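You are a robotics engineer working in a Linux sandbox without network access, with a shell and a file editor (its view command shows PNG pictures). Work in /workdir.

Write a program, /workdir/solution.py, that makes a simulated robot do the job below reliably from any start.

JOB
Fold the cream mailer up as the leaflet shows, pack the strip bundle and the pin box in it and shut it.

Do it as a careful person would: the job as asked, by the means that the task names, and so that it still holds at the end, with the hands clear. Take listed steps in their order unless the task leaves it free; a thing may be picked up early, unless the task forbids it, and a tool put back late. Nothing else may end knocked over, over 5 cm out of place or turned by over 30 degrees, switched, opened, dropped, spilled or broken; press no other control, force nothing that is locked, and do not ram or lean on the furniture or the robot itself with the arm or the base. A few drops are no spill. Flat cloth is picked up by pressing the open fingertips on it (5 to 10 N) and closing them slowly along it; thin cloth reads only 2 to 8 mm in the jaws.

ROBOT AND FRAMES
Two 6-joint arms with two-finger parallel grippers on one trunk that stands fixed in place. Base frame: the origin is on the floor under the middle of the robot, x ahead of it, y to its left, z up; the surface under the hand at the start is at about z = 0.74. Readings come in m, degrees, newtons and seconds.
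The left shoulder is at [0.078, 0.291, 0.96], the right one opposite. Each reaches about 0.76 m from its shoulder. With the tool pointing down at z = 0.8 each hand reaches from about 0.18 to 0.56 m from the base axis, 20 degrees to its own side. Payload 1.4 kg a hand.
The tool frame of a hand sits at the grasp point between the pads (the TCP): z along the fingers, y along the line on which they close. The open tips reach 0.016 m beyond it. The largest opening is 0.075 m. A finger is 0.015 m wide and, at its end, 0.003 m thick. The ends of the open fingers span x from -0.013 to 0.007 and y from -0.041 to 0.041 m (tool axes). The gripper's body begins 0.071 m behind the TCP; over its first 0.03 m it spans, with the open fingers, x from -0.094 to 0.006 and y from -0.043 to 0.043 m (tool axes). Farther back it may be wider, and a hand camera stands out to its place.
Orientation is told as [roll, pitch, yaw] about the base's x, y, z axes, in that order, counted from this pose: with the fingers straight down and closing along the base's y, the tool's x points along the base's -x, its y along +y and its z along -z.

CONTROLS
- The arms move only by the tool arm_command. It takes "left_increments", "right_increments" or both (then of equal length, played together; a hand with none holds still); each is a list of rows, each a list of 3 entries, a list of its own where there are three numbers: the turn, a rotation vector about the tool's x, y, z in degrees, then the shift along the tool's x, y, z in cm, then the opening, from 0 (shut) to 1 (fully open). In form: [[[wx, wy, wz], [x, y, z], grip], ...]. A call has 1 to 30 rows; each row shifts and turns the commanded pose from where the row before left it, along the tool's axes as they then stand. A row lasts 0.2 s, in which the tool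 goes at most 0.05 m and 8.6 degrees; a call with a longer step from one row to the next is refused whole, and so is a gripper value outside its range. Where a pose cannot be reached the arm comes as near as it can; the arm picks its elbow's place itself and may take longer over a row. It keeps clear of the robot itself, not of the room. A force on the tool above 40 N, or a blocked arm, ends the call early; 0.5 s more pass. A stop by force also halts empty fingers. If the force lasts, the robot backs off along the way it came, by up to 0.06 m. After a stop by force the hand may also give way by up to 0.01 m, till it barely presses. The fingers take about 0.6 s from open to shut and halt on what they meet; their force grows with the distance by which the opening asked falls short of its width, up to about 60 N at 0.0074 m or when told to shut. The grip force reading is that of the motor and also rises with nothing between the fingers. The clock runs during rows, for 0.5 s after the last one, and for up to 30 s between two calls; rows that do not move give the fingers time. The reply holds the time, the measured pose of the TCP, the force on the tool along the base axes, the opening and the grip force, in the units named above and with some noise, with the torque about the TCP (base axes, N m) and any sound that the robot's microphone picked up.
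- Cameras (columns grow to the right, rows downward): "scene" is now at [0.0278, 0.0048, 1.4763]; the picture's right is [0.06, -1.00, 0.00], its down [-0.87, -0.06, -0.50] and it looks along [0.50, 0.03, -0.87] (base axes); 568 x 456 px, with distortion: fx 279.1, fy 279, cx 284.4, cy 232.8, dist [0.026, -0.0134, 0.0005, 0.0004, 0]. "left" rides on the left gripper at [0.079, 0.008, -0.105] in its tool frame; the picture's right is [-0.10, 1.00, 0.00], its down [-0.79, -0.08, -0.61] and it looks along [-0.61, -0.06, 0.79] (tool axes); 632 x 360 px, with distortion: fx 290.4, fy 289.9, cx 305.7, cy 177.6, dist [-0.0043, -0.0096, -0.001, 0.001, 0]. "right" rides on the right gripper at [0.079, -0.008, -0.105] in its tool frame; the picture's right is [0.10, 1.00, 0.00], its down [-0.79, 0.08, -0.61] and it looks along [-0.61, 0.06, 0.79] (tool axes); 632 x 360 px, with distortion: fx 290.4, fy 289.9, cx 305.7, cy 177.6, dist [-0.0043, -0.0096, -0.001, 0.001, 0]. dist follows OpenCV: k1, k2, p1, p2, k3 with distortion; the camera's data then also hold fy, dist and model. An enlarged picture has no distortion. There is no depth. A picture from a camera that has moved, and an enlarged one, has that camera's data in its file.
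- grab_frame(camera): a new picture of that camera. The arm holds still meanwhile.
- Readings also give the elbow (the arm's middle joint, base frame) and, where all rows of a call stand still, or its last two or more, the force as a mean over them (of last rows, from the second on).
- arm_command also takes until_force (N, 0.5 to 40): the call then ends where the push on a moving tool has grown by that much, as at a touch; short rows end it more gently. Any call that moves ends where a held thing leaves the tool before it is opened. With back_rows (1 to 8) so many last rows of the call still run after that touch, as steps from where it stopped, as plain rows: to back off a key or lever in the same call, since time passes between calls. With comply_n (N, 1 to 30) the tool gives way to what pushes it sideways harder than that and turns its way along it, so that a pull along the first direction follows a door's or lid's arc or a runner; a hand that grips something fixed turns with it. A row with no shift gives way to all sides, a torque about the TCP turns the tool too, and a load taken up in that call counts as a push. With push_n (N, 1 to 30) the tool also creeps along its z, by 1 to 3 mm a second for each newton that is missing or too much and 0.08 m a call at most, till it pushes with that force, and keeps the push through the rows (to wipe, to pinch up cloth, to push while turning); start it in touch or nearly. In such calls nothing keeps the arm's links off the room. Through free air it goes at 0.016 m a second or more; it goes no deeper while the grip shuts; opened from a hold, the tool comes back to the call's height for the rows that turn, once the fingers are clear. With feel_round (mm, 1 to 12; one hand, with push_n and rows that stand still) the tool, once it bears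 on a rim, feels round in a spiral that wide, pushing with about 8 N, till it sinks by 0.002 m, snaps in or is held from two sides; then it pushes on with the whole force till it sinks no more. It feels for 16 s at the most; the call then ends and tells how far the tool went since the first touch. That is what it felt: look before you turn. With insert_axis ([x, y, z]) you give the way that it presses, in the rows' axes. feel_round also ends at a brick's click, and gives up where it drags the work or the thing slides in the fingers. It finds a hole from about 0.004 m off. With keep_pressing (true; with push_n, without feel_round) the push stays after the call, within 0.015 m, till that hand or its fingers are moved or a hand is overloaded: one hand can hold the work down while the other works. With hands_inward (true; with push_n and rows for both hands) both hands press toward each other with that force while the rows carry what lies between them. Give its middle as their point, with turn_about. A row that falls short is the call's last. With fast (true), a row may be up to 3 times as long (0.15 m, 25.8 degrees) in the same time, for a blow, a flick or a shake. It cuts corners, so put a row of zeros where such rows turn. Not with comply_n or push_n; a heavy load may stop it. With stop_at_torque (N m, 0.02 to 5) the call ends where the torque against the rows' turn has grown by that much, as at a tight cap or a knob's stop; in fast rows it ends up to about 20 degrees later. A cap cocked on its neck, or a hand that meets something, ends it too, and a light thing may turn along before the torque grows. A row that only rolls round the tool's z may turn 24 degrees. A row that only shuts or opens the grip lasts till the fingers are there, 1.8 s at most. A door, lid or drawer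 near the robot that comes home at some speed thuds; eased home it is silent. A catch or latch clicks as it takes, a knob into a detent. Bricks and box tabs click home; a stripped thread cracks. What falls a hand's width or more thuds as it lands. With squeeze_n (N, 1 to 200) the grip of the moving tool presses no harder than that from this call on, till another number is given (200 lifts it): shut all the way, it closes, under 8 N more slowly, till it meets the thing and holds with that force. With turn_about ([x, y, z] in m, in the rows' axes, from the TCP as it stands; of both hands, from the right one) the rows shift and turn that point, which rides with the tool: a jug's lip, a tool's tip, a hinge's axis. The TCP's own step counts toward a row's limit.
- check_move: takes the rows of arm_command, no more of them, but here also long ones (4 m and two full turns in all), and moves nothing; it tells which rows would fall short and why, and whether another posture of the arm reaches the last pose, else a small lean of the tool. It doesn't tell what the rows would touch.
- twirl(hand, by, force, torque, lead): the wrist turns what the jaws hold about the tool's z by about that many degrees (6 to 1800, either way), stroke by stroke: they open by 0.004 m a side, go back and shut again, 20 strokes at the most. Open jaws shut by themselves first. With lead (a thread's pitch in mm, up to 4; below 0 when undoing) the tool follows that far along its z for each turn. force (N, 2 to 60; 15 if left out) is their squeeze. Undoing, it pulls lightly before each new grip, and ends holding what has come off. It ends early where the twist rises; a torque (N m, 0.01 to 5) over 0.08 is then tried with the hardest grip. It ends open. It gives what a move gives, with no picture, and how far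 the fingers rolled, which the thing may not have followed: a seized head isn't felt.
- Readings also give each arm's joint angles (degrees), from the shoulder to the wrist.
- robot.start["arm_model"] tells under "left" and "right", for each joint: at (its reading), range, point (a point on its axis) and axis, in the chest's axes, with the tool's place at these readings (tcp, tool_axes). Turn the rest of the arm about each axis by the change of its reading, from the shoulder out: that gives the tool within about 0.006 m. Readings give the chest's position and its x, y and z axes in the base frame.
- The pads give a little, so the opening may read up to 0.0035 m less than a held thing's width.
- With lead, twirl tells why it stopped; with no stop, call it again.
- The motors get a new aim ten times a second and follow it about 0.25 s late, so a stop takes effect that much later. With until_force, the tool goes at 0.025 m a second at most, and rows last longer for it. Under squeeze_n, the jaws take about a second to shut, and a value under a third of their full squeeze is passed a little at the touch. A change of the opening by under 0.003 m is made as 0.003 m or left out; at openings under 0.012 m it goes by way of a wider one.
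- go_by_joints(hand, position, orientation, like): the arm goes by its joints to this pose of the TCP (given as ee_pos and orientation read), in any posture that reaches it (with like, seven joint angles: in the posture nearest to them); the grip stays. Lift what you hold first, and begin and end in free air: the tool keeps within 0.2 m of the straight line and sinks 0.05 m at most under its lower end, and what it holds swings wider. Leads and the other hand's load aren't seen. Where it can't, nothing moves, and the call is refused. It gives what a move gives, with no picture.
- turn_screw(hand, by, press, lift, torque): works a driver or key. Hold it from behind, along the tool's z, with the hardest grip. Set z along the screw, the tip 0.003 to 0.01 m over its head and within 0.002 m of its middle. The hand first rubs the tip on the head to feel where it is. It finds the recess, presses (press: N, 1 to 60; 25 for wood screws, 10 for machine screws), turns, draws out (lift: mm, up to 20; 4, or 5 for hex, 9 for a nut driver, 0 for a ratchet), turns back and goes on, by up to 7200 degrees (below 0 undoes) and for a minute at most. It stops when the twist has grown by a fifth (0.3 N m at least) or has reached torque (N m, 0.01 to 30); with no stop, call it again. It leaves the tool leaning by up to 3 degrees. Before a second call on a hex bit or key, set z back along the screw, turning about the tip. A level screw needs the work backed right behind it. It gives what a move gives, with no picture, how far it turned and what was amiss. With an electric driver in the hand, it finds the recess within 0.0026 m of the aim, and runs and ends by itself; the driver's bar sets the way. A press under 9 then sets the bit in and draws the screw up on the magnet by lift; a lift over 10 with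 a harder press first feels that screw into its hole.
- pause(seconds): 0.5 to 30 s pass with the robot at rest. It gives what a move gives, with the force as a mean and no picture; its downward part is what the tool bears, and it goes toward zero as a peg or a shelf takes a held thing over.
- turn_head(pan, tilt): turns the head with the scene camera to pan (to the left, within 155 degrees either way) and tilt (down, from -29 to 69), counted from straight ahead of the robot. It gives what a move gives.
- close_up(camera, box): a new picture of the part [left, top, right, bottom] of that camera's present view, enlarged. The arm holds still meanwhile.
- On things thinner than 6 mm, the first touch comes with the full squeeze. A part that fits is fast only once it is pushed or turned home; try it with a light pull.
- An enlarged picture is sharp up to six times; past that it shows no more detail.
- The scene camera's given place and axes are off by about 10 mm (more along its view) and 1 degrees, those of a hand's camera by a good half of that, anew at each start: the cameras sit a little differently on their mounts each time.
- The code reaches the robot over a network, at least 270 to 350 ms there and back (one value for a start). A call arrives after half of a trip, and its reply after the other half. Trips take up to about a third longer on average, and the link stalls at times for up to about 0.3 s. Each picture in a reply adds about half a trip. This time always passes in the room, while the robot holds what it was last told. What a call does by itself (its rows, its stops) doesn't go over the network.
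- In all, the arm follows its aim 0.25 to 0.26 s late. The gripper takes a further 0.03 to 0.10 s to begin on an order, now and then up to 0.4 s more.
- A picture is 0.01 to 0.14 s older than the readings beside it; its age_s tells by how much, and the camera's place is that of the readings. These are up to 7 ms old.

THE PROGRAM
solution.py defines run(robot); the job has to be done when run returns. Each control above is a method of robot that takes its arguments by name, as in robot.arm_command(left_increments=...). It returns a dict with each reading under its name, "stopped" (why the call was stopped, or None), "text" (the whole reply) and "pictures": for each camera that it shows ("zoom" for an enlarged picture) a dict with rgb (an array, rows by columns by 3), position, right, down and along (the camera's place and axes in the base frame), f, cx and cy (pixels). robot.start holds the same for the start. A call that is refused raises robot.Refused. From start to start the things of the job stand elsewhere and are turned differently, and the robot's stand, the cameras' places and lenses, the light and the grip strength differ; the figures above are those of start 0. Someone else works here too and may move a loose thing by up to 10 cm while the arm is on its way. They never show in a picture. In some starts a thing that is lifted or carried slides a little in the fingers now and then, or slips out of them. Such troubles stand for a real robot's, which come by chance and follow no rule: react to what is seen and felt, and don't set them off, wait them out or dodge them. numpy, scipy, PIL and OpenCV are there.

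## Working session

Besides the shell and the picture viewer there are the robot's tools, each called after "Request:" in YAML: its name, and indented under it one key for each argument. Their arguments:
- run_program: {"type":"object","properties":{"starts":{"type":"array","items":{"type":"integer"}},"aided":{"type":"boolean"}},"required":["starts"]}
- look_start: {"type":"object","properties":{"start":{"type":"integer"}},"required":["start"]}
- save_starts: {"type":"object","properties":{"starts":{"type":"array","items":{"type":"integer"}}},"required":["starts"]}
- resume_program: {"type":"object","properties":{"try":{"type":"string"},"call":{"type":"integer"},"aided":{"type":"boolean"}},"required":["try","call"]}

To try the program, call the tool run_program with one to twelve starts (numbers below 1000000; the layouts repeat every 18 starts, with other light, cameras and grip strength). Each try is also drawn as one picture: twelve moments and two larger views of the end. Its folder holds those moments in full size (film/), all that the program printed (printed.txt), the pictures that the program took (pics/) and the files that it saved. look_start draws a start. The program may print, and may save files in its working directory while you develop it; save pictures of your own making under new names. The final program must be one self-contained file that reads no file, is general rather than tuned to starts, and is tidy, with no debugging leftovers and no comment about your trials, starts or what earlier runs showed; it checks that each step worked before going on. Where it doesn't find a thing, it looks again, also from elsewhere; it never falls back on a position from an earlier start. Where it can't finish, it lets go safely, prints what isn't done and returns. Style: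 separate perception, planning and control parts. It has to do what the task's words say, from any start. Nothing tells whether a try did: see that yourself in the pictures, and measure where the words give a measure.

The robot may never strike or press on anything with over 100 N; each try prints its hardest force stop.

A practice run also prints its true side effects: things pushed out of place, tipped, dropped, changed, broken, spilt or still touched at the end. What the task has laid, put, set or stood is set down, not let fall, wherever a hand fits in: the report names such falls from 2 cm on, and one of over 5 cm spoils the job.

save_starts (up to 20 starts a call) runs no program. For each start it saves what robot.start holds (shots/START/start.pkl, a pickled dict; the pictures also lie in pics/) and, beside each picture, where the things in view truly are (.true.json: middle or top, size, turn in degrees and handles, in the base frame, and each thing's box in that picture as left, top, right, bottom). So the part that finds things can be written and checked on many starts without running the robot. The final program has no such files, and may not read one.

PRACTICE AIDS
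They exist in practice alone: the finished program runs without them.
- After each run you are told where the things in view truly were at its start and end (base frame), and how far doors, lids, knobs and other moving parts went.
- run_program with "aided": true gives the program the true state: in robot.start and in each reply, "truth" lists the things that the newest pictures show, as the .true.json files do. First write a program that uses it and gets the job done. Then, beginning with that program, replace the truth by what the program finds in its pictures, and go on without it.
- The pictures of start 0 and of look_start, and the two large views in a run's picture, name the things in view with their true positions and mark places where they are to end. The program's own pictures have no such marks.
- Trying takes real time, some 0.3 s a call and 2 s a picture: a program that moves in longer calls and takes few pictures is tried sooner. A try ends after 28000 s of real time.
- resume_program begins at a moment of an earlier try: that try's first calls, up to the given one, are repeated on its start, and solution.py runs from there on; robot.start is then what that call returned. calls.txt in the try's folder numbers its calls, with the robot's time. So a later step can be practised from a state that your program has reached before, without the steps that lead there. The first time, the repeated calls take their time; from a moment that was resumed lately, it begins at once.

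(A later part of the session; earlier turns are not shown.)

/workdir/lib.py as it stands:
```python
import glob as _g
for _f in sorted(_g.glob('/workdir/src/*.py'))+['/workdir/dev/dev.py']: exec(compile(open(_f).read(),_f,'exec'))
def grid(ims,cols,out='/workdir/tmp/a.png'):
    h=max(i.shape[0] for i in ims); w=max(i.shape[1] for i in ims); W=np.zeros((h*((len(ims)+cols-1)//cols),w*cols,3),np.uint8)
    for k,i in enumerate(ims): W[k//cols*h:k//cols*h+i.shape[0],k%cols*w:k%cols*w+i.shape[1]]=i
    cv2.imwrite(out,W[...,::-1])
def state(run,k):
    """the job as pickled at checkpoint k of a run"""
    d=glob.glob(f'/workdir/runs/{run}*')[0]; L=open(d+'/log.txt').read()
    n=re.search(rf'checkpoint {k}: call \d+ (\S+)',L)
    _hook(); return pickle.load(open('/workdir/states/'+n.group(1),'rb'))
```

```bash
cd /workdir; cat src/a_geo.py src/b_model.py src/f_eyes.py dev/dev.py dev/s1.py
```

```text
import functools
import itertools
import math
import re
from collections import namedtuple

import cv2
import numpy as np
from scipy import ndimage
from scipy.optimize import least_squares
from scipy.sparse import csr_matrix
from scipy.sparse.csgraph import shortest_path
from scipy.spatial import cKDTree
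from scipy.spatial.distance import cdist
from scipy.spatial.transform import Rotation

MM = 0.001
X, Y, Z = np.eye(3)


class Trouble(Exception):
    """A step cannot be carried on as planned."""


# ================================================================ geometry

def mm(x, y, z=0.0):
    return np.array([x, y, z]) * MM


def unit(v):
    v = np.asarray(v, float)
    return v / np.linalg.norm(v)


def turn(axis, degrees):
    x, y, z = unit(axis)
    K = np.array([[0, -z, y], [z, 0, -x], [-y, x, 0]])
    a = np.radians(degrees)[..., None, None]
    return np.eye(3) + np.sin(a) * K + (1 - np.cos(a)) * (K @ K)


def turn_vector(R):
    return Rotation.from_matrix(R).as_rotvec()


def angle_between(A, B):
    return math.degrees(np.linalg.norm(turn_vector(A[:3, :3].T @ B[:3, :3])))


def wrapped(degrees):
    return (degrees + 180) % 360 - 180


def pose(R, p):
    T = np.zeros(np.shape(R)[:-2] + (4, 4))
    T[..., :3, :3], T[..., :3, 3], T[..., 3, 3] = R, p, 1
    return T


def inverse(T):
    return pose(T[:3, :3].T, -T[:3, :3].T @ T[:3, 3])


def carried(T, points):
    """Points taken along by a pose, or by each of an array of poses."""
    return np.asarray(points, float) @ np.swapaxes(T[..., :3, :3], -1, -2) + (T[:3, 3] if T.ndim == 2 else T[..., None, :3, 3])


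def shifted(T, by):
    return pose(T[:3, :3], T[:3, 3] + by)


def swung(axis, degrees, about):
    R = turn(axis, degrees)
    return pose(R, about - R @ about)


def between(A, B, share):
    R = A[:3, :3] @ Rotation.from_rotvec(share * turn_vector(A[:3, :3].T @ B[:3, :3])).as_matrix()
    return pose(R, A[:3, 3] + share * (B[:3, 3] - A[:3, 3]))


def twist(d, about):
    """The motion made of a small turn d[:3] about a point and a shift d[3:]."""
    R = Rotation.from_rotvec(d[:3]).as_matrix()
    return pose(R, about - R @ about + d[3:])


def untwist(A, B, about):
    """The turn about a point and the shift that take pose B to pose A."""
    D = A @ inverse(B)
    return np.r_[turn_vector(D[:3, :3]), carried(D, about) - about]


def spread(degrees, millimetres):
    """Standard deviations of a pose: three turns, three shifts."""
    return np.r_[np.radians(np.broadcast_to(degrees, 3)), MM * np.broadcast_to(millimetres, 3)]


def heading(v):
    return math.degrees(math.atan2(v[1], v[0]))


def level(degrees):
    return turn(Z, degrees)[:, 0]


def in_polygon(xy, loop):
    a, b = loop[None], np.roll(loop, -1, 0)[None]
    x, y = xy[:, :1], xy[:, 1:2]
    spans = (a[..., 1] > y) != (b[..., 1] > y)
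    cross = a[..., 0] + (y - a[..., 1]) * (b[..., 0] - a[..., 0]) / (b[..., 1] - a[..., 1] + 1e-12)
    return np.sum(spans & (x < cross), 1) % 2 == 1


def along_sides(loop, step):
    return np.vstack([np.linspace(a, b, math.ceil(np.linalg.norm(b - a) / step), endpoint=False) for a, b in zip(loop, np.roll(loop, -1, 0))])


def fill(loop, step):
    """Points all over a polygon and along its sides."""
    grid = lattice(*[np.arange(a + step / 2, b, step) for a, b in zip(loop.min(0), loop.max(0))]).reshape(-1, 2)
    return np.vstack([grid[in_polygon(grid, loop)], along_sides(loop, step)])


def lattice(*axes):
    return np.stack(np.meshgrid(*axes, indexing='ij'), -1)


def block(x, y, z):
    return lattice(x, y, z).reshape(-1, 3) * MM


def standing_at(x, y, yaw, z):
    return pose(turn(Z, yaw), np.stack(np.broadcast_arrays(x, y, z), -1))


def spot_of(T):
    """x, y and yaw of a pose."""
    return np.r_[T[:2, 3], heading(T[:3, 0])]


def apart(A, B):
    """How far two poses are from each other, with a turn counted at 0.15 m from the middle."""
    return np.linalg.norm(A[:3, 3] - B[:3, 3]) + 0.15 * math.radians(angle_between(A, B))


def least(cost, start, scale, rounds=10, count=400):
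    """Where a cost, given for many trials at once, is least: a random search that narrows down."""
    rng, best = np.random.default_rng(0), np.array(start, float)
    for k in range(rounds):
        trials = np.vstack([best, best + rng.normal(size=(count, len(best))) * scale * 0.73 ** k])
        best = trials[np.argmin(cost(trials))]
    return best


# ================================================================ the mailer
TABLE = 0.74
HALF = 0.0015   # half the board's thickness


def _arc(cx, cy, rx, ry, a0, a1, n):
    return [(cx + rx * math.cos(a), cy + ry * math.sin(a)) for a in np.radians(np.linspace(a0, a1, n))]


def _mirror(pts):
    return [(-x, y) for x, y in pts]


def _panels():
    """name -> (parent, hinge point, hinge axis, outline in mm, indices of outline edges that are creases)."""
    notch = _arc(0, -115, 11, 11, 180, 0, 7)
    tuck = [(77.4, 225.3)] + _arc(53.4, 253.9, 24, 24, 0, 90, 5)
    out = {
        'floor': (None, (0, 0), (1, 0), [(-93.3, -56.5), (93.3, -56.5), (93.3, 56.5), (-93.3, 56.5)], (0, 1, 2, 3)),
        'front': ('floor', (0, -56.5), (-1, 0), [(-90, -56.5), (-90, -115)] + notch + [(90, -115), (90, -56.5)], (-1,)),
        'back': ('floor', (0, 56.5), (1, 0), [(90, 56.5), (90, 115.6), (-90, 115.6), (-90, 56.5)], (1, -1)),
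        'lid': ('back', (0, 115.6), (1, 0), [(82, 115.6), (82, 225.3), (-82, 225.3), (-82, 115.6)], (0, 1, 2, 3)),
        'tuck': ('lid', (0, 225.3), (1, 0), tuck + _mirror(tuck)[::-1], (-1,)),
    }
    ear = [(89.8, 59.6), (138.2, 59.6), (142, 63.2), (142, 97.6), (117, 111.4), (89.8, 113.4)]
    side = {
        'ear_f': ('front', 89.8, [(x, -y) for x, y in ear], (-1,)),
        'ear_b': ('back', 89.8, ear, (-1,)),
        'outer': ('floor', 93.3, [(93.3, -58), (152.2, -58), (152.2, 58), (93.3, 58)], (1, 3)),
        'top': ('outer', 152.2, [(152.2, -53.8), (158.8, -53.5), (158.8, 53.5), (152.2, 53.8)], (1, 3)),
        'inner': ('top', 158.8, [(158.8, -53.5), (215.7, -50.8), (215.7, 50.8), (158.8, 53.5)], (-1,)),
        'wing': ('lid', 82, [(82, 117.6), (90, 119.4), (99.5, 123.8), (109.5, 132.4), (120, 144.7), (131.8, 165),
                             (131.8, 201), (82, 218.7)], (-1,)),
    }
    for s, tag in ((1, '+'), (-1, '-')):
        for name, (parent, x, pts, creases) in side.items():
            parent += tag if parent in side else ''
            out[name + tag] = (parent, (s * x, 0), (0, -s), pts if s > 0 else _mirror(pts), creases)
    return out


PANELS = _panels()
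NAMES = list(PANELS)
FOLDS = NAMES[1:]
ROLLED = {'ear_f': 90, 'ear_b': 90, 'outer': 90, 'top': 81, 'inner': 99}     # the creases of a finished side wall
PINCHED = {'outer': 90, 'top': 70, 'inner': 110}                             # those of one whose tabs are not yet in
LOCKED = {'front': 88, 'back': 88}                                           # the walls that it holds by their ears
SHUT = {'front': 89, 'back': 91, 'lid': 91, 'tuck': 88}


def sided(name, side):
    return name + '+-'[side < 0]


def spans(*names):
    """All the angles that some creases can have."""
    ends = {'front': (0, 95), 'back': (0, 100), 'lid': (-15, 95), 'tuck': (0, 120), 'ear_f': (-30, 130), 'ear_b': (-30, 130), 'outer': (0, 90), 'wing': (0, 115)}
    return {name: ends[name.rstrip('+-')] for name in names}


class Shape:
    """The panels in metres, with points along their cut edges and their creases that the pictures are matched to."""

    def __init__(self):
        self.outline, self.hinge, self.sheet, self.slab, below, marks = {}, {}, {}, {}, {}, []
        for k, (name, (parent, at, axis, outline, creases)) in enumerate(PANELS.items()):
            loop = self.outline[name] = np.array(outline, float) * MM
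            self.hinge[name] = (mm(*at), np.r_[axis, 0.0])
            self.sheet[name] = fill(loop, 0.008) @ np.eye(3)[:2]
            rim = along_sides(loop, 0.02) @ np.eye(3)[:2]
            self.slab[name] = np.hstack([rim + HALF * Z, rim - HALF * Z]).reshape(-1, 3)
            below[name] = below[parent] + [name] if parent else []
            after = np.roll(loop, -1, 0)
            sense = np.sign(np.sum(loop[:, 0] * after[:, 1] - loop[:, 1] * after[:, 0]))
            for i, (a, b) in enumerate(zip(loop, after)):
                count = max(1, round(np.linalg.norm(b - a) / 0.006))
                crease = i in np.mod(creases, len(loop))
                if not crease or (parent and i == len(loop) - 1):
                    outward = sense * unit([b[1] - a[1], a[0] - b[0], 0])
                    marks += [(np.r_[a + (j + 0.5) / count * (b - a), 0], outward, k, crease) for j in range(count)]
        self.points, self.normals, self.owners, self.creases = map(np.array, zip(*marks))
        self.moved_by = np.array([[fold in below[name] for fold in FOLDS] for name in NAMES])


SHAPE = Shape()


class Mailer:
    """Where the mailer's floor lies (T) and how far each crease is folded (degrees)."""

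    def __init__(self, T, angles=None):
        self.T = T.copy()
        self.angles = {name: 0.0 for name in FOLDS}
        self.angles.update(angles or {})

    def with_angles(self, changes):
        return Mailer(self.T, {**self.angles, **changes})

    def locked(self, side):
        return self.angles[sided('inner', side)] == ROLLED['inner']

    def loose(self):
        """The creases that no finished side wall holds."""
        held = [sided(name, side) for side in (1, -1) if self.locked(side) for name in ROLLED]
        return [name for name in FOLDS if name not in held and not (held and name in LOCKED)]

    def frames(self):
        out = {'floor': self.T}
        for name in FOLDS:
            at, axis = SHAPE.hinge[name]
            R = turn(axis, self.angles[name])
            out[name] = out[PANELS[name][0]] @ pose(R, at - R @ at)
        return out

    def at(self, x, y, z=0.0, panel='floor'):
        """The place of a point given in mm on the flat blank, carried along by a panel."""
        T = self.T if panel == 'floor' else self.frames()[panel]
        return carried(T, mm(x, y, z))

    def slabs(self):
        return [carried(T, SHAPE.slab[name]) for name, T in self.frames().items()]

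    def cloud(self):
        return np.vstack([carried(T, SHAPE.sheet[name]) for name, T in self.frames().items()])


# The things to pack: length, width and height (mm).
ITEMS = {'strip bundle': (115, 38, 17), 'pin box': (75, 45, 17)}
ON_TRAY, ON_TABLE = TABLE + 0.016, TABLE + 0.0085    # the height of their middles


def lies_packed(mailer, name, T):
    """Whether an item lies on the mailer's floor and leaves room for the wings and the tuck flap."""
    length, width, _ = np.array(ITEMS[name]) / 2
    x, y, _ = carried(inverse(mailer.T) @ T, block((-length, length), (-width, width), (0,))).T / MM
    return np.abs(x).max() < 80 and y.min() > -53 and y.max() < 64


def springs_back_to(degrees):
    """The angle at which a crease comes to rest after it was held folded so far for a few seconds."""
    return max(0.0, 0.62 * degrees - 8)


class Eyes:
    """The cameras, and what they have shown of the mailer, the items and their surroundings."""

    def __init__(self, link):
        self.link, self.tints, self.items = link, {}, {}
        self.head = self.box = self.around = None

    def masked(self, view, camera):
        for arm in self.link.arms:
            if arm.side != camera:
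                view.hide_balls(arm.balls(arm.angles(), arm.width)[0])
        if camera not in self.tints:
            self.tints[camera] = view.table_tint(self.box.slabs() if self.box else ())
        return view.weigh(self.tints[camera])

    def from_head(self, about, radius=0.22):
        """An enlarged picture of the space round a point from the head's camera."""
        half = self.head.f[0] * radius / self.head.local(about)[2]
        middle = np.clip(self.head.project(about), half, self.head.size - half)
        view = View(self.link.call('close_up', camera='scene', box=np.r_[middle - half, middle + half].astype(int).tolist())['pictures']['zoom'])
        view.T, view.spread = self.head.T @ inverse(self.head.told) @ view.told, spread(0.1, 2.5)
        return self.masked(view, 'scene')

    def from_hand(self, arm):
        """A picture from a hand's camera, placed by the arm's calibration, with the hand itself masked."""
        view = View(self.link.call('grab_frame', camera=arm.side)['pictures'][arm.side])
        view.T = arm.pose() @ arm.mount
        view.hide([carried(arm.pose(), part) for part in hand_parts(float(arm.read('width')))[:9]])
        return self.masked(view, arm.side)

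    def survey(self, pan):
        """Finds the flat blank, puts the head's camera right by it, and maps what stands round it."""
        self.link.call('turn_head', pan=pan, tilt=60)
        self.head = self.masked(View(self.link.call('grab_frame', camera='scene')['pictures']['scene']), 'scene')
        box = find_mailer(Mailer(resting(np.array([0.42, 0.15, 0]))), self.head, 0.3, 180)
        view = self.from_head(box.at(0, 60), 0.28)
        view.spread = spread(1, 10)
        box = fit_mailer(box, [view], spread((1e-3, 1e-3, 5), (30, 30, 1e-3)), {}, (20, 14, 10, 6, 4, 3, 2, 2))
        matched, sought = box.support[0]
        if matched < max(100, 0.7 * sought):
            raise Trouble('the mailer is not to be seen')
        self.box, self.head.T = box, view.T @ inverse(view.told) @ self.head.told
        self.items = {name: find_item(name, self.head, standing_at(0.4, -0.15, 0, ON_TRAY), 0.3) for name in ITEMS}
        if any(T is None for T in self.items.values()):
            raise Trouble('a thing to pack is not to be seen')
        self.around = Surroundings(self.head, box, self.items.values())

    def look(self, arm=None, ranges=None):
        """Brings the mailer's place, and the creases with a range of angles given, up to date. Tells how far it had moved."""
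        before, ranges = self.box, ranges or {}
        views = [self.from_head(before.at(0, 40, 50))] + ([self.from_hand(arm)] if arm else [])
        self.box = refit(before, views, ranges)
        matched, sought = self.box.support[0]
        if matched < 0.6 * sought:
            self.box = max(self.box, refit(find_mailer(before, views[0], 0.13, 60), views, ranges), key=lambda box: box.support[0][0] - 0.4 * box.support[0][1])
        if self.box.support[0][0] < 0.35 * self.box.support[0][1]:
            self.box = before
            raise Trouble('the mailer is not to be made out')
        return apart(before.T, self.box.T)

    def find(self, name, arm=None):
        """Where an item lies: by a hand's camera if one is given and shows it, else by the head's, near its last place or anywhere. None if none does."""
        last = self.items[name]
        pictures = [lambda: self.from_head(last[:3, 3]), lambda: self.from_head(np.array([0.4, 0, TABLE]), 0.5)]
        for take, reach in zip(([lambda: self.from_hand(arm)] + pictures)[arm is None:], (0.06, 0.15, 0.5)[arm is None:]):
            view = take()
            view.hide([slab for panel, slab in zip(NAMES, self.box.slabs()) if panel in ('front', 'outer+', 'outer-')])
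            T = find_item(name, view, last, reach)
            if T is not None:
                T[2, 3] = ON_TRAY if self.around.to_low[self.around.cells(T[:3, 3])] < 0 else ON_TABLE
                T[:3, 3] = view.on_plane(view.project(T[:3, 3] * [1, 1, 0] + Z * last[2, 3]), T[2, 3])
                self.items[name] = T
                return T

    def measure_mount(self, arm):
        """Puts a hand's camera right by where its open fingers show."""
        mount = fit_mount(View(self.link.call('grab_frame', camera=arm.side)['pictures'][arm.side]), arm.mount, float(arm.read('width')))
        arm.mount = arm.mount if mount is None else mount

    def sight(self, arm, rough):
        """Where a hand's camera truly is, told from its picture of the flat blank. None if that does not show well."""
        view, rng = self.from_hand(arm), np.random.default_rng(1)
        told = view.T.copy()
        view.spread = spread(4, 20) if rough else spread(1.5, 6)
        starts = [twist(rng.normal(size=6) * spread(2.5, 4), told[:3, 3]) @ told for _ in range(6)]
        for view.T in [told, self.box.T @ inverse(find_mailer(self.box, view, 0.05, 9).T) @ told] + starts:
            matched, sought = fit_mailer(self.box, [view], np.full(6, 1e-6), {}, (40, 30, 20, 14, 10, 6, 4, 3, 2, 2)[0 if rough else 2:]).support[0]
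            if matched > max(30, 0.7 * sought):
                return view.T


# ---- development helpers
import pickle, os, glob, sys, types, builtins, traceback
class _Mod(types.ModuleType):
    def __getattr__(self, k):
        try: return globals()[k]
        except KeyError: raise AttributeError(k)
def _hook():
    sys.modules['<run_path>'] = _Mod('<run_path>')
if __name__ == '<run_path>':
    def print(*a, **k):
        with open('log.txt', 'a') as f: builtins.print(*a, file=f, **k)
else: _hook()
def upgrade(S):
    if not hasattr(S, 'to_heap'):
        P = lattice(S.xs, S.ys); x = P[..., 0]; behind = S.to_tall < 0; bearing = np.degrees(np.arctan2(P[..., 1] - .005, x - .028))
        S.to_heap, S.to_tall = S.to_tall, S.distances(behind & np.isin(np.rint(bearing), np.rint(bearing[behind & (x > 0.87), None]) + np.arange(-3, 4)))
    return S
def dump(x, name): _hook(); pickle.dump(x, open(name, 'wb'))
np.set_printoptions(precision=2, suppress=True, linewidth=200)
TRUE = {'front': 'front wall', 'back': 'back wall', 'lid': 'lid', 'tuck': 'tuck flap'}
for _t, _w in (('+', 'right'), ('-', 'left')):
    TRUE.update({'ear_f' + _t: _w + ' front ear', 'ear_b' + _t: _w + ' back ear', 'outer' + _t: _w + ' outer wall', 'top' + _t: _w + ' wall top', 'inner' + _t: _w + ' inner wall', 'wing' + _t: _w + ' lid wing'})
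def things(reply): return {t['name'].replace('cream mailer ', ''): t for t in reply.get('truth', [])}
def true_angles(reply):
    t = things(reply); return {k: t[n]['now'] for k, n in TRUE.items() if n in t}
def true_pose(reply):
    m = things(reply)['cream mailer']; return pose(turn(Z, m['yaw']), np.r_[m['centre'][:2], 0.7415])
def overlay(mailer, view, scale=1):
    im = cv2.resize(view.rgb, None, fx=scale, fy=scale, interpolation=cv2.INTER_CUBIC).copy()
    im[cv2.resize(view.hidden.astype(np.uint8), None, fx=scale, fy=scale) > 0, 2] = 90
    e = seek_edges(mailer, view, 2)
    for p, good in zip((e.uv + 0.5) * scale - 0.5, e.found & (np.abs(e.offsets) < 1.5)):
        cv2.circle(im, tuple(np.rint(p * 8).astype(int)), 9, (0, 200, 0) if good else (255, 0, 0), -1, cv2.LINE_AA, 3)
    return im
_call = Link.call
def _logged(self, name, **kw):
    r = _call(self, name, **kw); self.n = getattr(self, 'n', 0) + 1
    if 'truth' in r: self.truth = r
    for l in r['text'].split('\n'):
        k = l.split(':')[0]
        if name in ('arm_command', 'pause', 'go_by_joints') and not any(k.endswith(e) for e in ('time_s', 'ee_pos', 'orientation', 'wrist_force', 'mean force', 'torque', 'width', 'gripper_force', 'joint angles', 'elbow', 'z of', 'chest position', 'chest axes', 'tilt', 'pressing with')): print('   #', self.n, l[:250])
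    return r
Link.call = _logged
HIDE = set()
def ang(link, *names):
    a = {k: v for k, v in true_angles(link.truth).items() if k not in HIDE}; m = things(link.truth).get('cream mailer')
    return ' '.join(f'{k}={v:.0f}' for k, v in a.items() if (k in names if names else abs(v) > 0.7)) + (f" | {m['centre']} {m['yaw']} t{m['tilt']}" if m else '')
def show(arm, tag=''):
    d = untwist(arm.pose(), arm.pose_at(arm.wanted), carried(arm.pose(), TIP))
    print(f'{arm.link.n:3d} {tag:10s} miss', (d[3:] * 1000).round(1), np.degrees(d[:3]).round(1), 'F', arm.read('wrist_force'), 'w', arm.read('width'), 'g', arm.read('gripper_force'), ang(arm.link))
def _key(r): return '/workdir/states/%.1f_%s.pkl' % (r['time_s'], '_'.join('%.4f' % x for x in list(r['left_ee_pos']) + list(r['right_ee_pos'])))
def save(job, tag):
    link = job.link; link.call('pause', seconds=0.5); robot = link.robot; link.robot = None
    reading, truth = link.reading, link.__dict__.pop('truth', None); head = job.eyes.head
    for k in ('rgb', 'smooth', 'light', 'tint', 'redness', 'warm', 'card', 'blue'): setattr(head, k, None)
    dump(job, _key(reading)); link.robot = robot
    if truth: link.truth = truth
    print(f'== checkpoint {tag}: call {link.n}', os.path.basename(_key(reading)))
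def load(robot):
    if not robot.start['time_s']: return None
    want = np.r_[robot.start['time_s'] * 0.003, robot.start['left_ee_pos'], robot.start['right_ee_pos']]
    far = lambda f: np.linalg.norm(np.array(os.path.basename(f)[:-4].split('_'), float) * [0.003, 1, 1, 1, 1, 1, 1] - want)
    name = min(glob.glob('/workdir/states/*.pkl'), key=far); print('resumed from', name, round(far(name), 4))
    _hook(); job = pickle.load(open(name, 'rb')); job.link.robot = robot; job.link.reading = robot.start; job.link.n = 0; job.eyes.around and upgrade(job.eyes.around); job.link.__dict__.setdefault('clicks', 0)
    return job
VERBOSE, FIX = [False], [False]
_play = Job.play
def _shown(self, arm, stops, **kw):
    _play(self, arm, stops, **kw)
    if VERBOSE[0]: show(arm, arm.side[0] + ' ' + sys._getframe(1).f_code.co_name[:8])
Job.play = _shown
def slim(v):
    return dict(jpg=cv2.imencode('.png', v.rgb)[1], hidden=np.packbits(v.hidden), **{k: getattr(v, k).copy() for k in ('told', 'T', 'f', 'c', 'dist', 'spread')}, tint=getattr(v, 'tt', 0))
def fat(d):
    T = d['told']; v = View(dict(rgb=cv2.imdecode(d['jpg'], 1), right=T[:3, 0], down=T[:3, 1], along=T[:3, 2], position=T[:3, 3], f=d['f'][0], fy=d['f'][1], cx=d['c'][0], cy=d['c'][1], dist=d['dist']))
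    v.T, v.spread = d['T'].copy(), d['spread']; v.hidden = np.unpackbits(d['hidden'])[:v.hidden.size].reshape(v.hidden.shape) > 0
    return v.weigh(d['tint'])
_masked = Eyes.masked
def _kept(self, view, camera):
    v = _masked(self, view, camera); v.tt = self.tints[camera]; KEPT.append((v, slim(v)))
    r = self.link.reading
    TRUTHS.update(things(getattr(self.link, 'truth', {})))
    return v
KEPT, TRUTHS = [], {}
Eyes.masked = _kept
def true_box(eyes):
    if 'cream mailer' not in TRUTHS: return None
    t = {'truth': [dict(v, name=k) for k, v in TRUTHS.items()]}
    return Mailer(getattr(eyes, 'G', np.eye(4)) @ true_pose(t), {**eyes.box.angles, **true_angles(t)})
_look = Eyes.look
def _looked(self, arm=None, free=None):
    m = self.box; m = Mailer(m.T, m.angles); KEPT.clear(); TRUTHS.clear(); far = _look(self, arm, free); r = self.box; t = true_box(self)
    err = (untwist(r.T, t.T, t.T[:3, 3]) / spread(1, 1))[2:5].round(1) if t else ''
    known = true_angles({'truth': [dict(v, name=k) for k, v in TRUTHS.items()]})
    off = {k: v for k, v in known.items() if k not in (free or {}) and abs(v - r.angles[k]) > 5}
    print(f'{self.link.n:3d}  look {arm.side[0] if arm else "-"}', *[f'{a}/{b}' for a, b in r.support], f'moved {far * 1000:.0f} err', err, ' '.join(f'{n}={r.angles[n]:.0f}({known.get(n, np.nan):.0f})' for n in free or {}), '|', ' '.join(f'{n}={r.angles[n]:.0f}({v:.0f})' for n, v in off.items()))
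    dump((dict(T=m.T, angles=m.angles), [d for v, d in KEPT], free, t and dict(T=t.T, angles=t.angles, known=known), sys._getframe(1).f_code.co_name + '/' + sys._getframe(2).f_code.co_name), f'look_{self.link.n:03d}.pkl')
    if FIX[0] and t and (apart(t.T, r.T) > .006 or any(abs(known.get(k, r.angles[k]) - r.angles[k]) > 5 for k in free or {})):
        print('     FIXED'); self.box = Mailer(t.T if apart(t.T, r.T) > .006 else r.T, {**r.angles, **{k: known[k] for k in free or {} if k in known}}); far = apart(m.T, self.box.T)
    return far
Eyes.look = _looked
_survey = Eyes.survey
def _surveyed(self, pan):
    TRUTHS.clear(); _survey(self, pan); t = true_box(self)
    if t: self.G = self.box.T @ inverse(t.T)
    print('survey', self.box.support, spot_of(self.box.T), 'front', round(self.around.front, 3), [item_err(self, n) for n in ITEMS])
Eyes.survey = _surveyed
def item_err(eyes, n):
    if n not in TRUTHS: return None
    t = TRUTHS[n]; T = eyes.items[n]
    return (*((T[:3, 3] - carried(eyes.G, t['centre'])) * 1000).round().astype(int).tolist(), round((heading(T[:3, 0]) - heading(eyes.G[:3, 0]) - t['yaw'] + 90) % 180 - 90))
_find = Eyes.find
def _found(self, name, arm=None):
    KEPT.clear(); TRUTHS.clear()
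    try: T = _find(self, name, arm)
    finally: dump((name, [d for v, d in KEPT], dict(TRUTHS), getattr(self, 'G', None)), f'find_{self.link.n:03d}.pkl')
    print(f'{self.link.n:3d}  find', name, len(KEPT), T is not None and (spot_of(T), item_err(self, name))); return T
Eyes.find = _found
_place = Planner.place
def _placed(self, work):
    T, c = _place(self, work); line = ('     place', spot_of(T).round(3).tolist(), round(float(c)), 'strain', round(float(self.strain(work)(spot_of(T)))))
    if line != LASTP[0]: print(*line)
    LASTP[0] = line; return T, c
LASTP = [0]
Planner.place = _placed
_cal = Job.calibrate
def _calibrated(self, arm):
    try: _cal(self, arm)
    finally: print('   cal', arm.side, arm.offset.round(1), (untwist(arm.stand, np.eye(4), arm.base + Z) / spread(1, 1)).round(1))
Job.calibrate = _calibrated
def snap(job, r=.2): job.eyes.from_head(job.box.at(0, 20, 40), r)
def trouble(job, e):
    print('TROUBLE', e, [f'{f.name}:{f.lineno}' for f in traceback.extract_tb(e.__traceback__) if not f.name.startswith('_')])
    if job.box: snap(job, .3); print('    ', ang(job.link) if hasattr(job.link, 'truth') else '', [a.read('width').item() for a in job.link.arms])
_clear = Job.clear
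def _cleared(self, keep_hold):
    e = sys.exc_info()[1]
    if e: trouble(self, e)
    _clear(self, keep_hold)
Job.clear = _cleared
def steps(robot, last=99, verbose=(), fix=False, retry=True):
    job = load(robot) or Job(robot); FIX[0] = fix
    for k, step in list(enumerate(job.steps()))[getattr(job, 'next', 0):last + 1]:
        print(f'--- {k} {step.text}  t={job.link.reading["time_s"]:.0f}'); VERBOSE[0] = k in verbose
        if retry:
            if not job.attempt(step): print('GAVE UP'); return job
        else:
            try: step.action()
            except Trouble as e: trouble(job, e); return job
        job.next = k + 1; save(job, k); HIDE.update(set(FOLDS) - set(job.box.loose()))
    HIDE.clear(); print('END', ang(job.link) if hasattr(job.link, 'truth') else '', job.link.reading['time_s'])
    return job
_drive = Link.drive
CHUNK = [0, None, ()]
def _chunked(self, orders, **kw):
    n, job, names = CHUNK
    if not n or sys._getframe(1).f_code.co_name == 'swing': return _drive(self, orders, **kw)
    total = len(next(iter(orders.values()))[0])
    for i in range(0, total, n):
        _drive(self, {a: (q[i:i + n], w[i:i + n]) for a, (q, w) in orders.items()}, **kw)
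        t = things(self.truth); B = job.eyes.G @ true_pose(self.truth) if 'cream mailer' in t else job.box.T
        tips = ' '.join(f'{a.side[0]}{(carried(inverse(B) @ a.pose(), TIP) * 1000).round().astype(int)} w{a.read("width") * 1000:.0f} F{(B[:3, :3].T @ a.read("wrist_force")).round().astype(int)}' for a in self.arms if a in orders)
        print(f'{self.n:3d}', tips, ang(self, *names).split('|')[0], 'box', (untwist(B, job.box.T, B[:3, 3]) / spread(1, 1))[2:5].round().astype(int), 't', t.get('cream mailer', {}).get('tilt'))
Link.drive = _chunked
def chunk(job, n, *names): CHUNK[:] = n, job, names
def run(robot):
    steps(robot, 99, verbose=range(99), fix=False)
```

```bash
cd /workdir; cat brief.sh seg.sh mk.sh; ls runs | tail -8; grep -n "would meet" runs/079_start18/log.txt | cut -c1-330 | head -8; cat tmp/dry.py
```

```text
#!/bin/bash
# brief.sh [run]: troubles of the newest run(s)
cd /workdir; p=${1:-$(ls runs | tail -1 | cut -d_ -f1)}
for d in runs/${p}_*; do echo "=== $d"; awk '/^--- /{s=$0} /TROUBLE/{print s; print; getline; print; next} /GAVE UP|^END|while clearing|Error/{print}' $d/log.txt | cut -c1-${W:-220} | head -${N:-14}; grep -A8 Traceback $d/printed.txt | tail -6 | cut -c1-200; done
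#!/bin/bash
# seg.sh run from to [width]: log lines by call number
cd /workdir; awk -v a=$2 -v b=$3 '{n=($1=="#")?$2:$1; if(n+0>0) c=n+0} c>=a&&c<=b' runs/$1*/log.txt | grep -v '^== ' | sed -E 's/\] \[[-0-9. ]+\] F/] F/; s/ +/ /g; s/ (wing[+-]|lid|tuck|top-|outer-|inner-|ear_b-)=-?[0-7]\b//g' | cut -c1-${4:-190}
#!/bin/bash
# mk.sh [experiment]: build solution.py (with dev helpers if an experiment is named)
cd /workdir
if [ -n "$1" ]; then cat src/*.py dev/dev.py dev/$1.py > solution.py; else cat src/*.py > solution.py; fi
python3 -m py_compile solution.py && echo built
077_start17
077_start4
077_start5
078_start17
079_start18
079_start20
079_start23
079_start34
59:   # 121 left hand out of reach, approached as far as the arm can: row 3 (row 3: the arm would meet the robot's body; short by 0.008 m and 1.0 degrees)
66:   # 131 left hand out of reach, approached as far as the arm can: row 4 (row 4: the arm would meet the robot's body; short by 0.005 m and 0.0 degrees)
73:   # 141 left hand out of reach, approached as far as the arm can: row 5 (row 5: the arm would meet the robot's body; short by 0.009 m and 0.0 degrees)
"""dry run of the whole job on the 18 layouts with a perfect robot; argv: layouts, noise seeds"""
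from lib import *
import lib,sys,time,copy
G=lib.__dict__
hands0,lay=pickle.load(open('tmp/ar.pkl','rb'))
REAL=pickle.load(open('tmp/real.pkl','rb'))
def case(k,seed):
    '''seed 0: the start's own calibration; others: a calibration of another start'''
    same=[s for s in sorted(REAL) if s%18==k]; ks=sorted(REAL)
    h,S,T,its=REAL[same[seed%len(same)]] if same else (REAL[ks[k%len(ks)]][0],*lay[k])
    if seed: h=REAL[ks[np.random.default_rng(seed*100+k).integers(len(ks))]][0]
    return h,upgrade(S),T,its
Planner.place=lib._place; Job.play=lib._play
class FakeLink:
    def __init__(s): s.arms=[]; s.n=0; s.clicks=0; s.t=0; s.reading={}; s.gap=(9,None); s.spare=(99,[])
    def call(s,name,**k): s.n+=1; s.t+=k.get('seconds',1)
    def drive(s,orders,**o):
        s.n+=1; s.clicks+=2*(o.get('squeeze_n')==20)
        for arm,(q,w) in orders.items():
            arm.width=float(np.clip(w[-1],0,OPEN)); s.reading[arm.side+'_width']=arm.width
            B=arm.balls(q,arm.width); C=s.around.clearance(B[...,:3],low=not(s.picking))-B[...,3]; g=min(C.min(),arm.off_stand(B[:,:-4]).min())
            if g<s.gap[0]: s.gap=(g,[f.name for f in traceback.extract_stack()[2:-2]]+[str(B[np.unravel_index(C.argmin(),C.shape)].round(2))+str(C.argmin()%C.shape[1]) if g==C.min() else 'stand'])
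        s.t+=.2*len(w)+1
Arm.angles=lambda s: s.wanted
_orders=Arm.orders
def orders(s,stops):
    sp=s.solve(np.array([x.T for x in stops]))[1].min()
    if sp<s.link.spare[0]: s.link.spare=(sp,[f.name for f in traceback.extract_stack()[2:-1] if f.name not in('play','follow','<dictcomp>','<lambda>')])
    return _orders(s,stops)
Arm.orders=orders
def dry(k,seed,verbose=False):
    rng=np.random.default_rng(seed); hands0,S,T,its=case(k,seed)
    job=Job.__new__(Job); job.link=L=FakeLink(); L.around=S; L.picking=False; job.hands=copy.deepcopy(hands0); job.left,job.right=job.hands[-1],job.hands[1]
    for a in job.hands.values(): a.link=L; L.arms.append(a); a.load=np.zeros((0,4)); a.width=OPEN; a.adrift=False
    job.eyes=E=Eyes(L); E.box=Mailer(T); E.around=S; E.items=dict(its); job.grips={}; job.planner=None
    for n,v in dict(done=set(),packed=set(),pans=[12,0,25]).items(): setattr(job,n,v)
    def look(arm=None,ranges=None):
        L.t+=2; E.box.T=swung(Z,rng.normal()*.7*(seed>0),E.box.T[:3,3])@shifted(E.box.T,rng.normal(size=3)*[.003,.003,0]*(seed>0))
        a=E.box.angles
        if ranges and 'ear_b+' in ranges and a['ear_b+']>50: a['back']=68+rng.normal()*2*(seed>0)
        for n in ranges or {}:
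            if n[:3] in('ear','win') and a[n]>50: a[n]=93
        return 0.
    E.look=look; E.find=lambda name,arm=None: E.items[name]
    def gripped(arm,what): job.grips[arm]=what
    job.gripped=gripped
    for a in job.hands.values(): job.park(a)
    job.planner=Planner(job.hands,S); L.gap=(9,None); out=''
    for i,(text,_,step) in enumerate(job.steps()):
        args=step.args
        if i==0: continue
        L.picking='pack' in text
        try:
            if 'calibrate' in text:
                for P in lookouts(args[0],job.box.at(0,45),job.room(args[0]),6,.065): job.go(args[0],Stop(P,OPEN))
                job.park(args[0])
            else: step()
        except Trouble as e:
            return job,f'FAIL {i} {e} '+' '.join(f'{f.name}:{f.lineno}' for f in traceback.extract_tb(e.__traceback__)[1:])+f' {spot_of(job.box.T)}'
    return job,f'ok calls {L.n} t {L.t:.0f}'
if __name__=='__main__':
    ks=eval(sys.argv[1]); seeds=eval(sys.argv[2])
    for k in ks:
        for seed in seeds:
            t0=time.time(); job,r=dry(k,seed); g=job.link.gap
            print(k,seed,r,'| gap %.0f'%(g[0]*1000),'/'.join(g[1][-3:]),'| spare %.0f'%job.link.spare[0],'/'.join(job.link.spare[1][-2:]),flush=True)
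```

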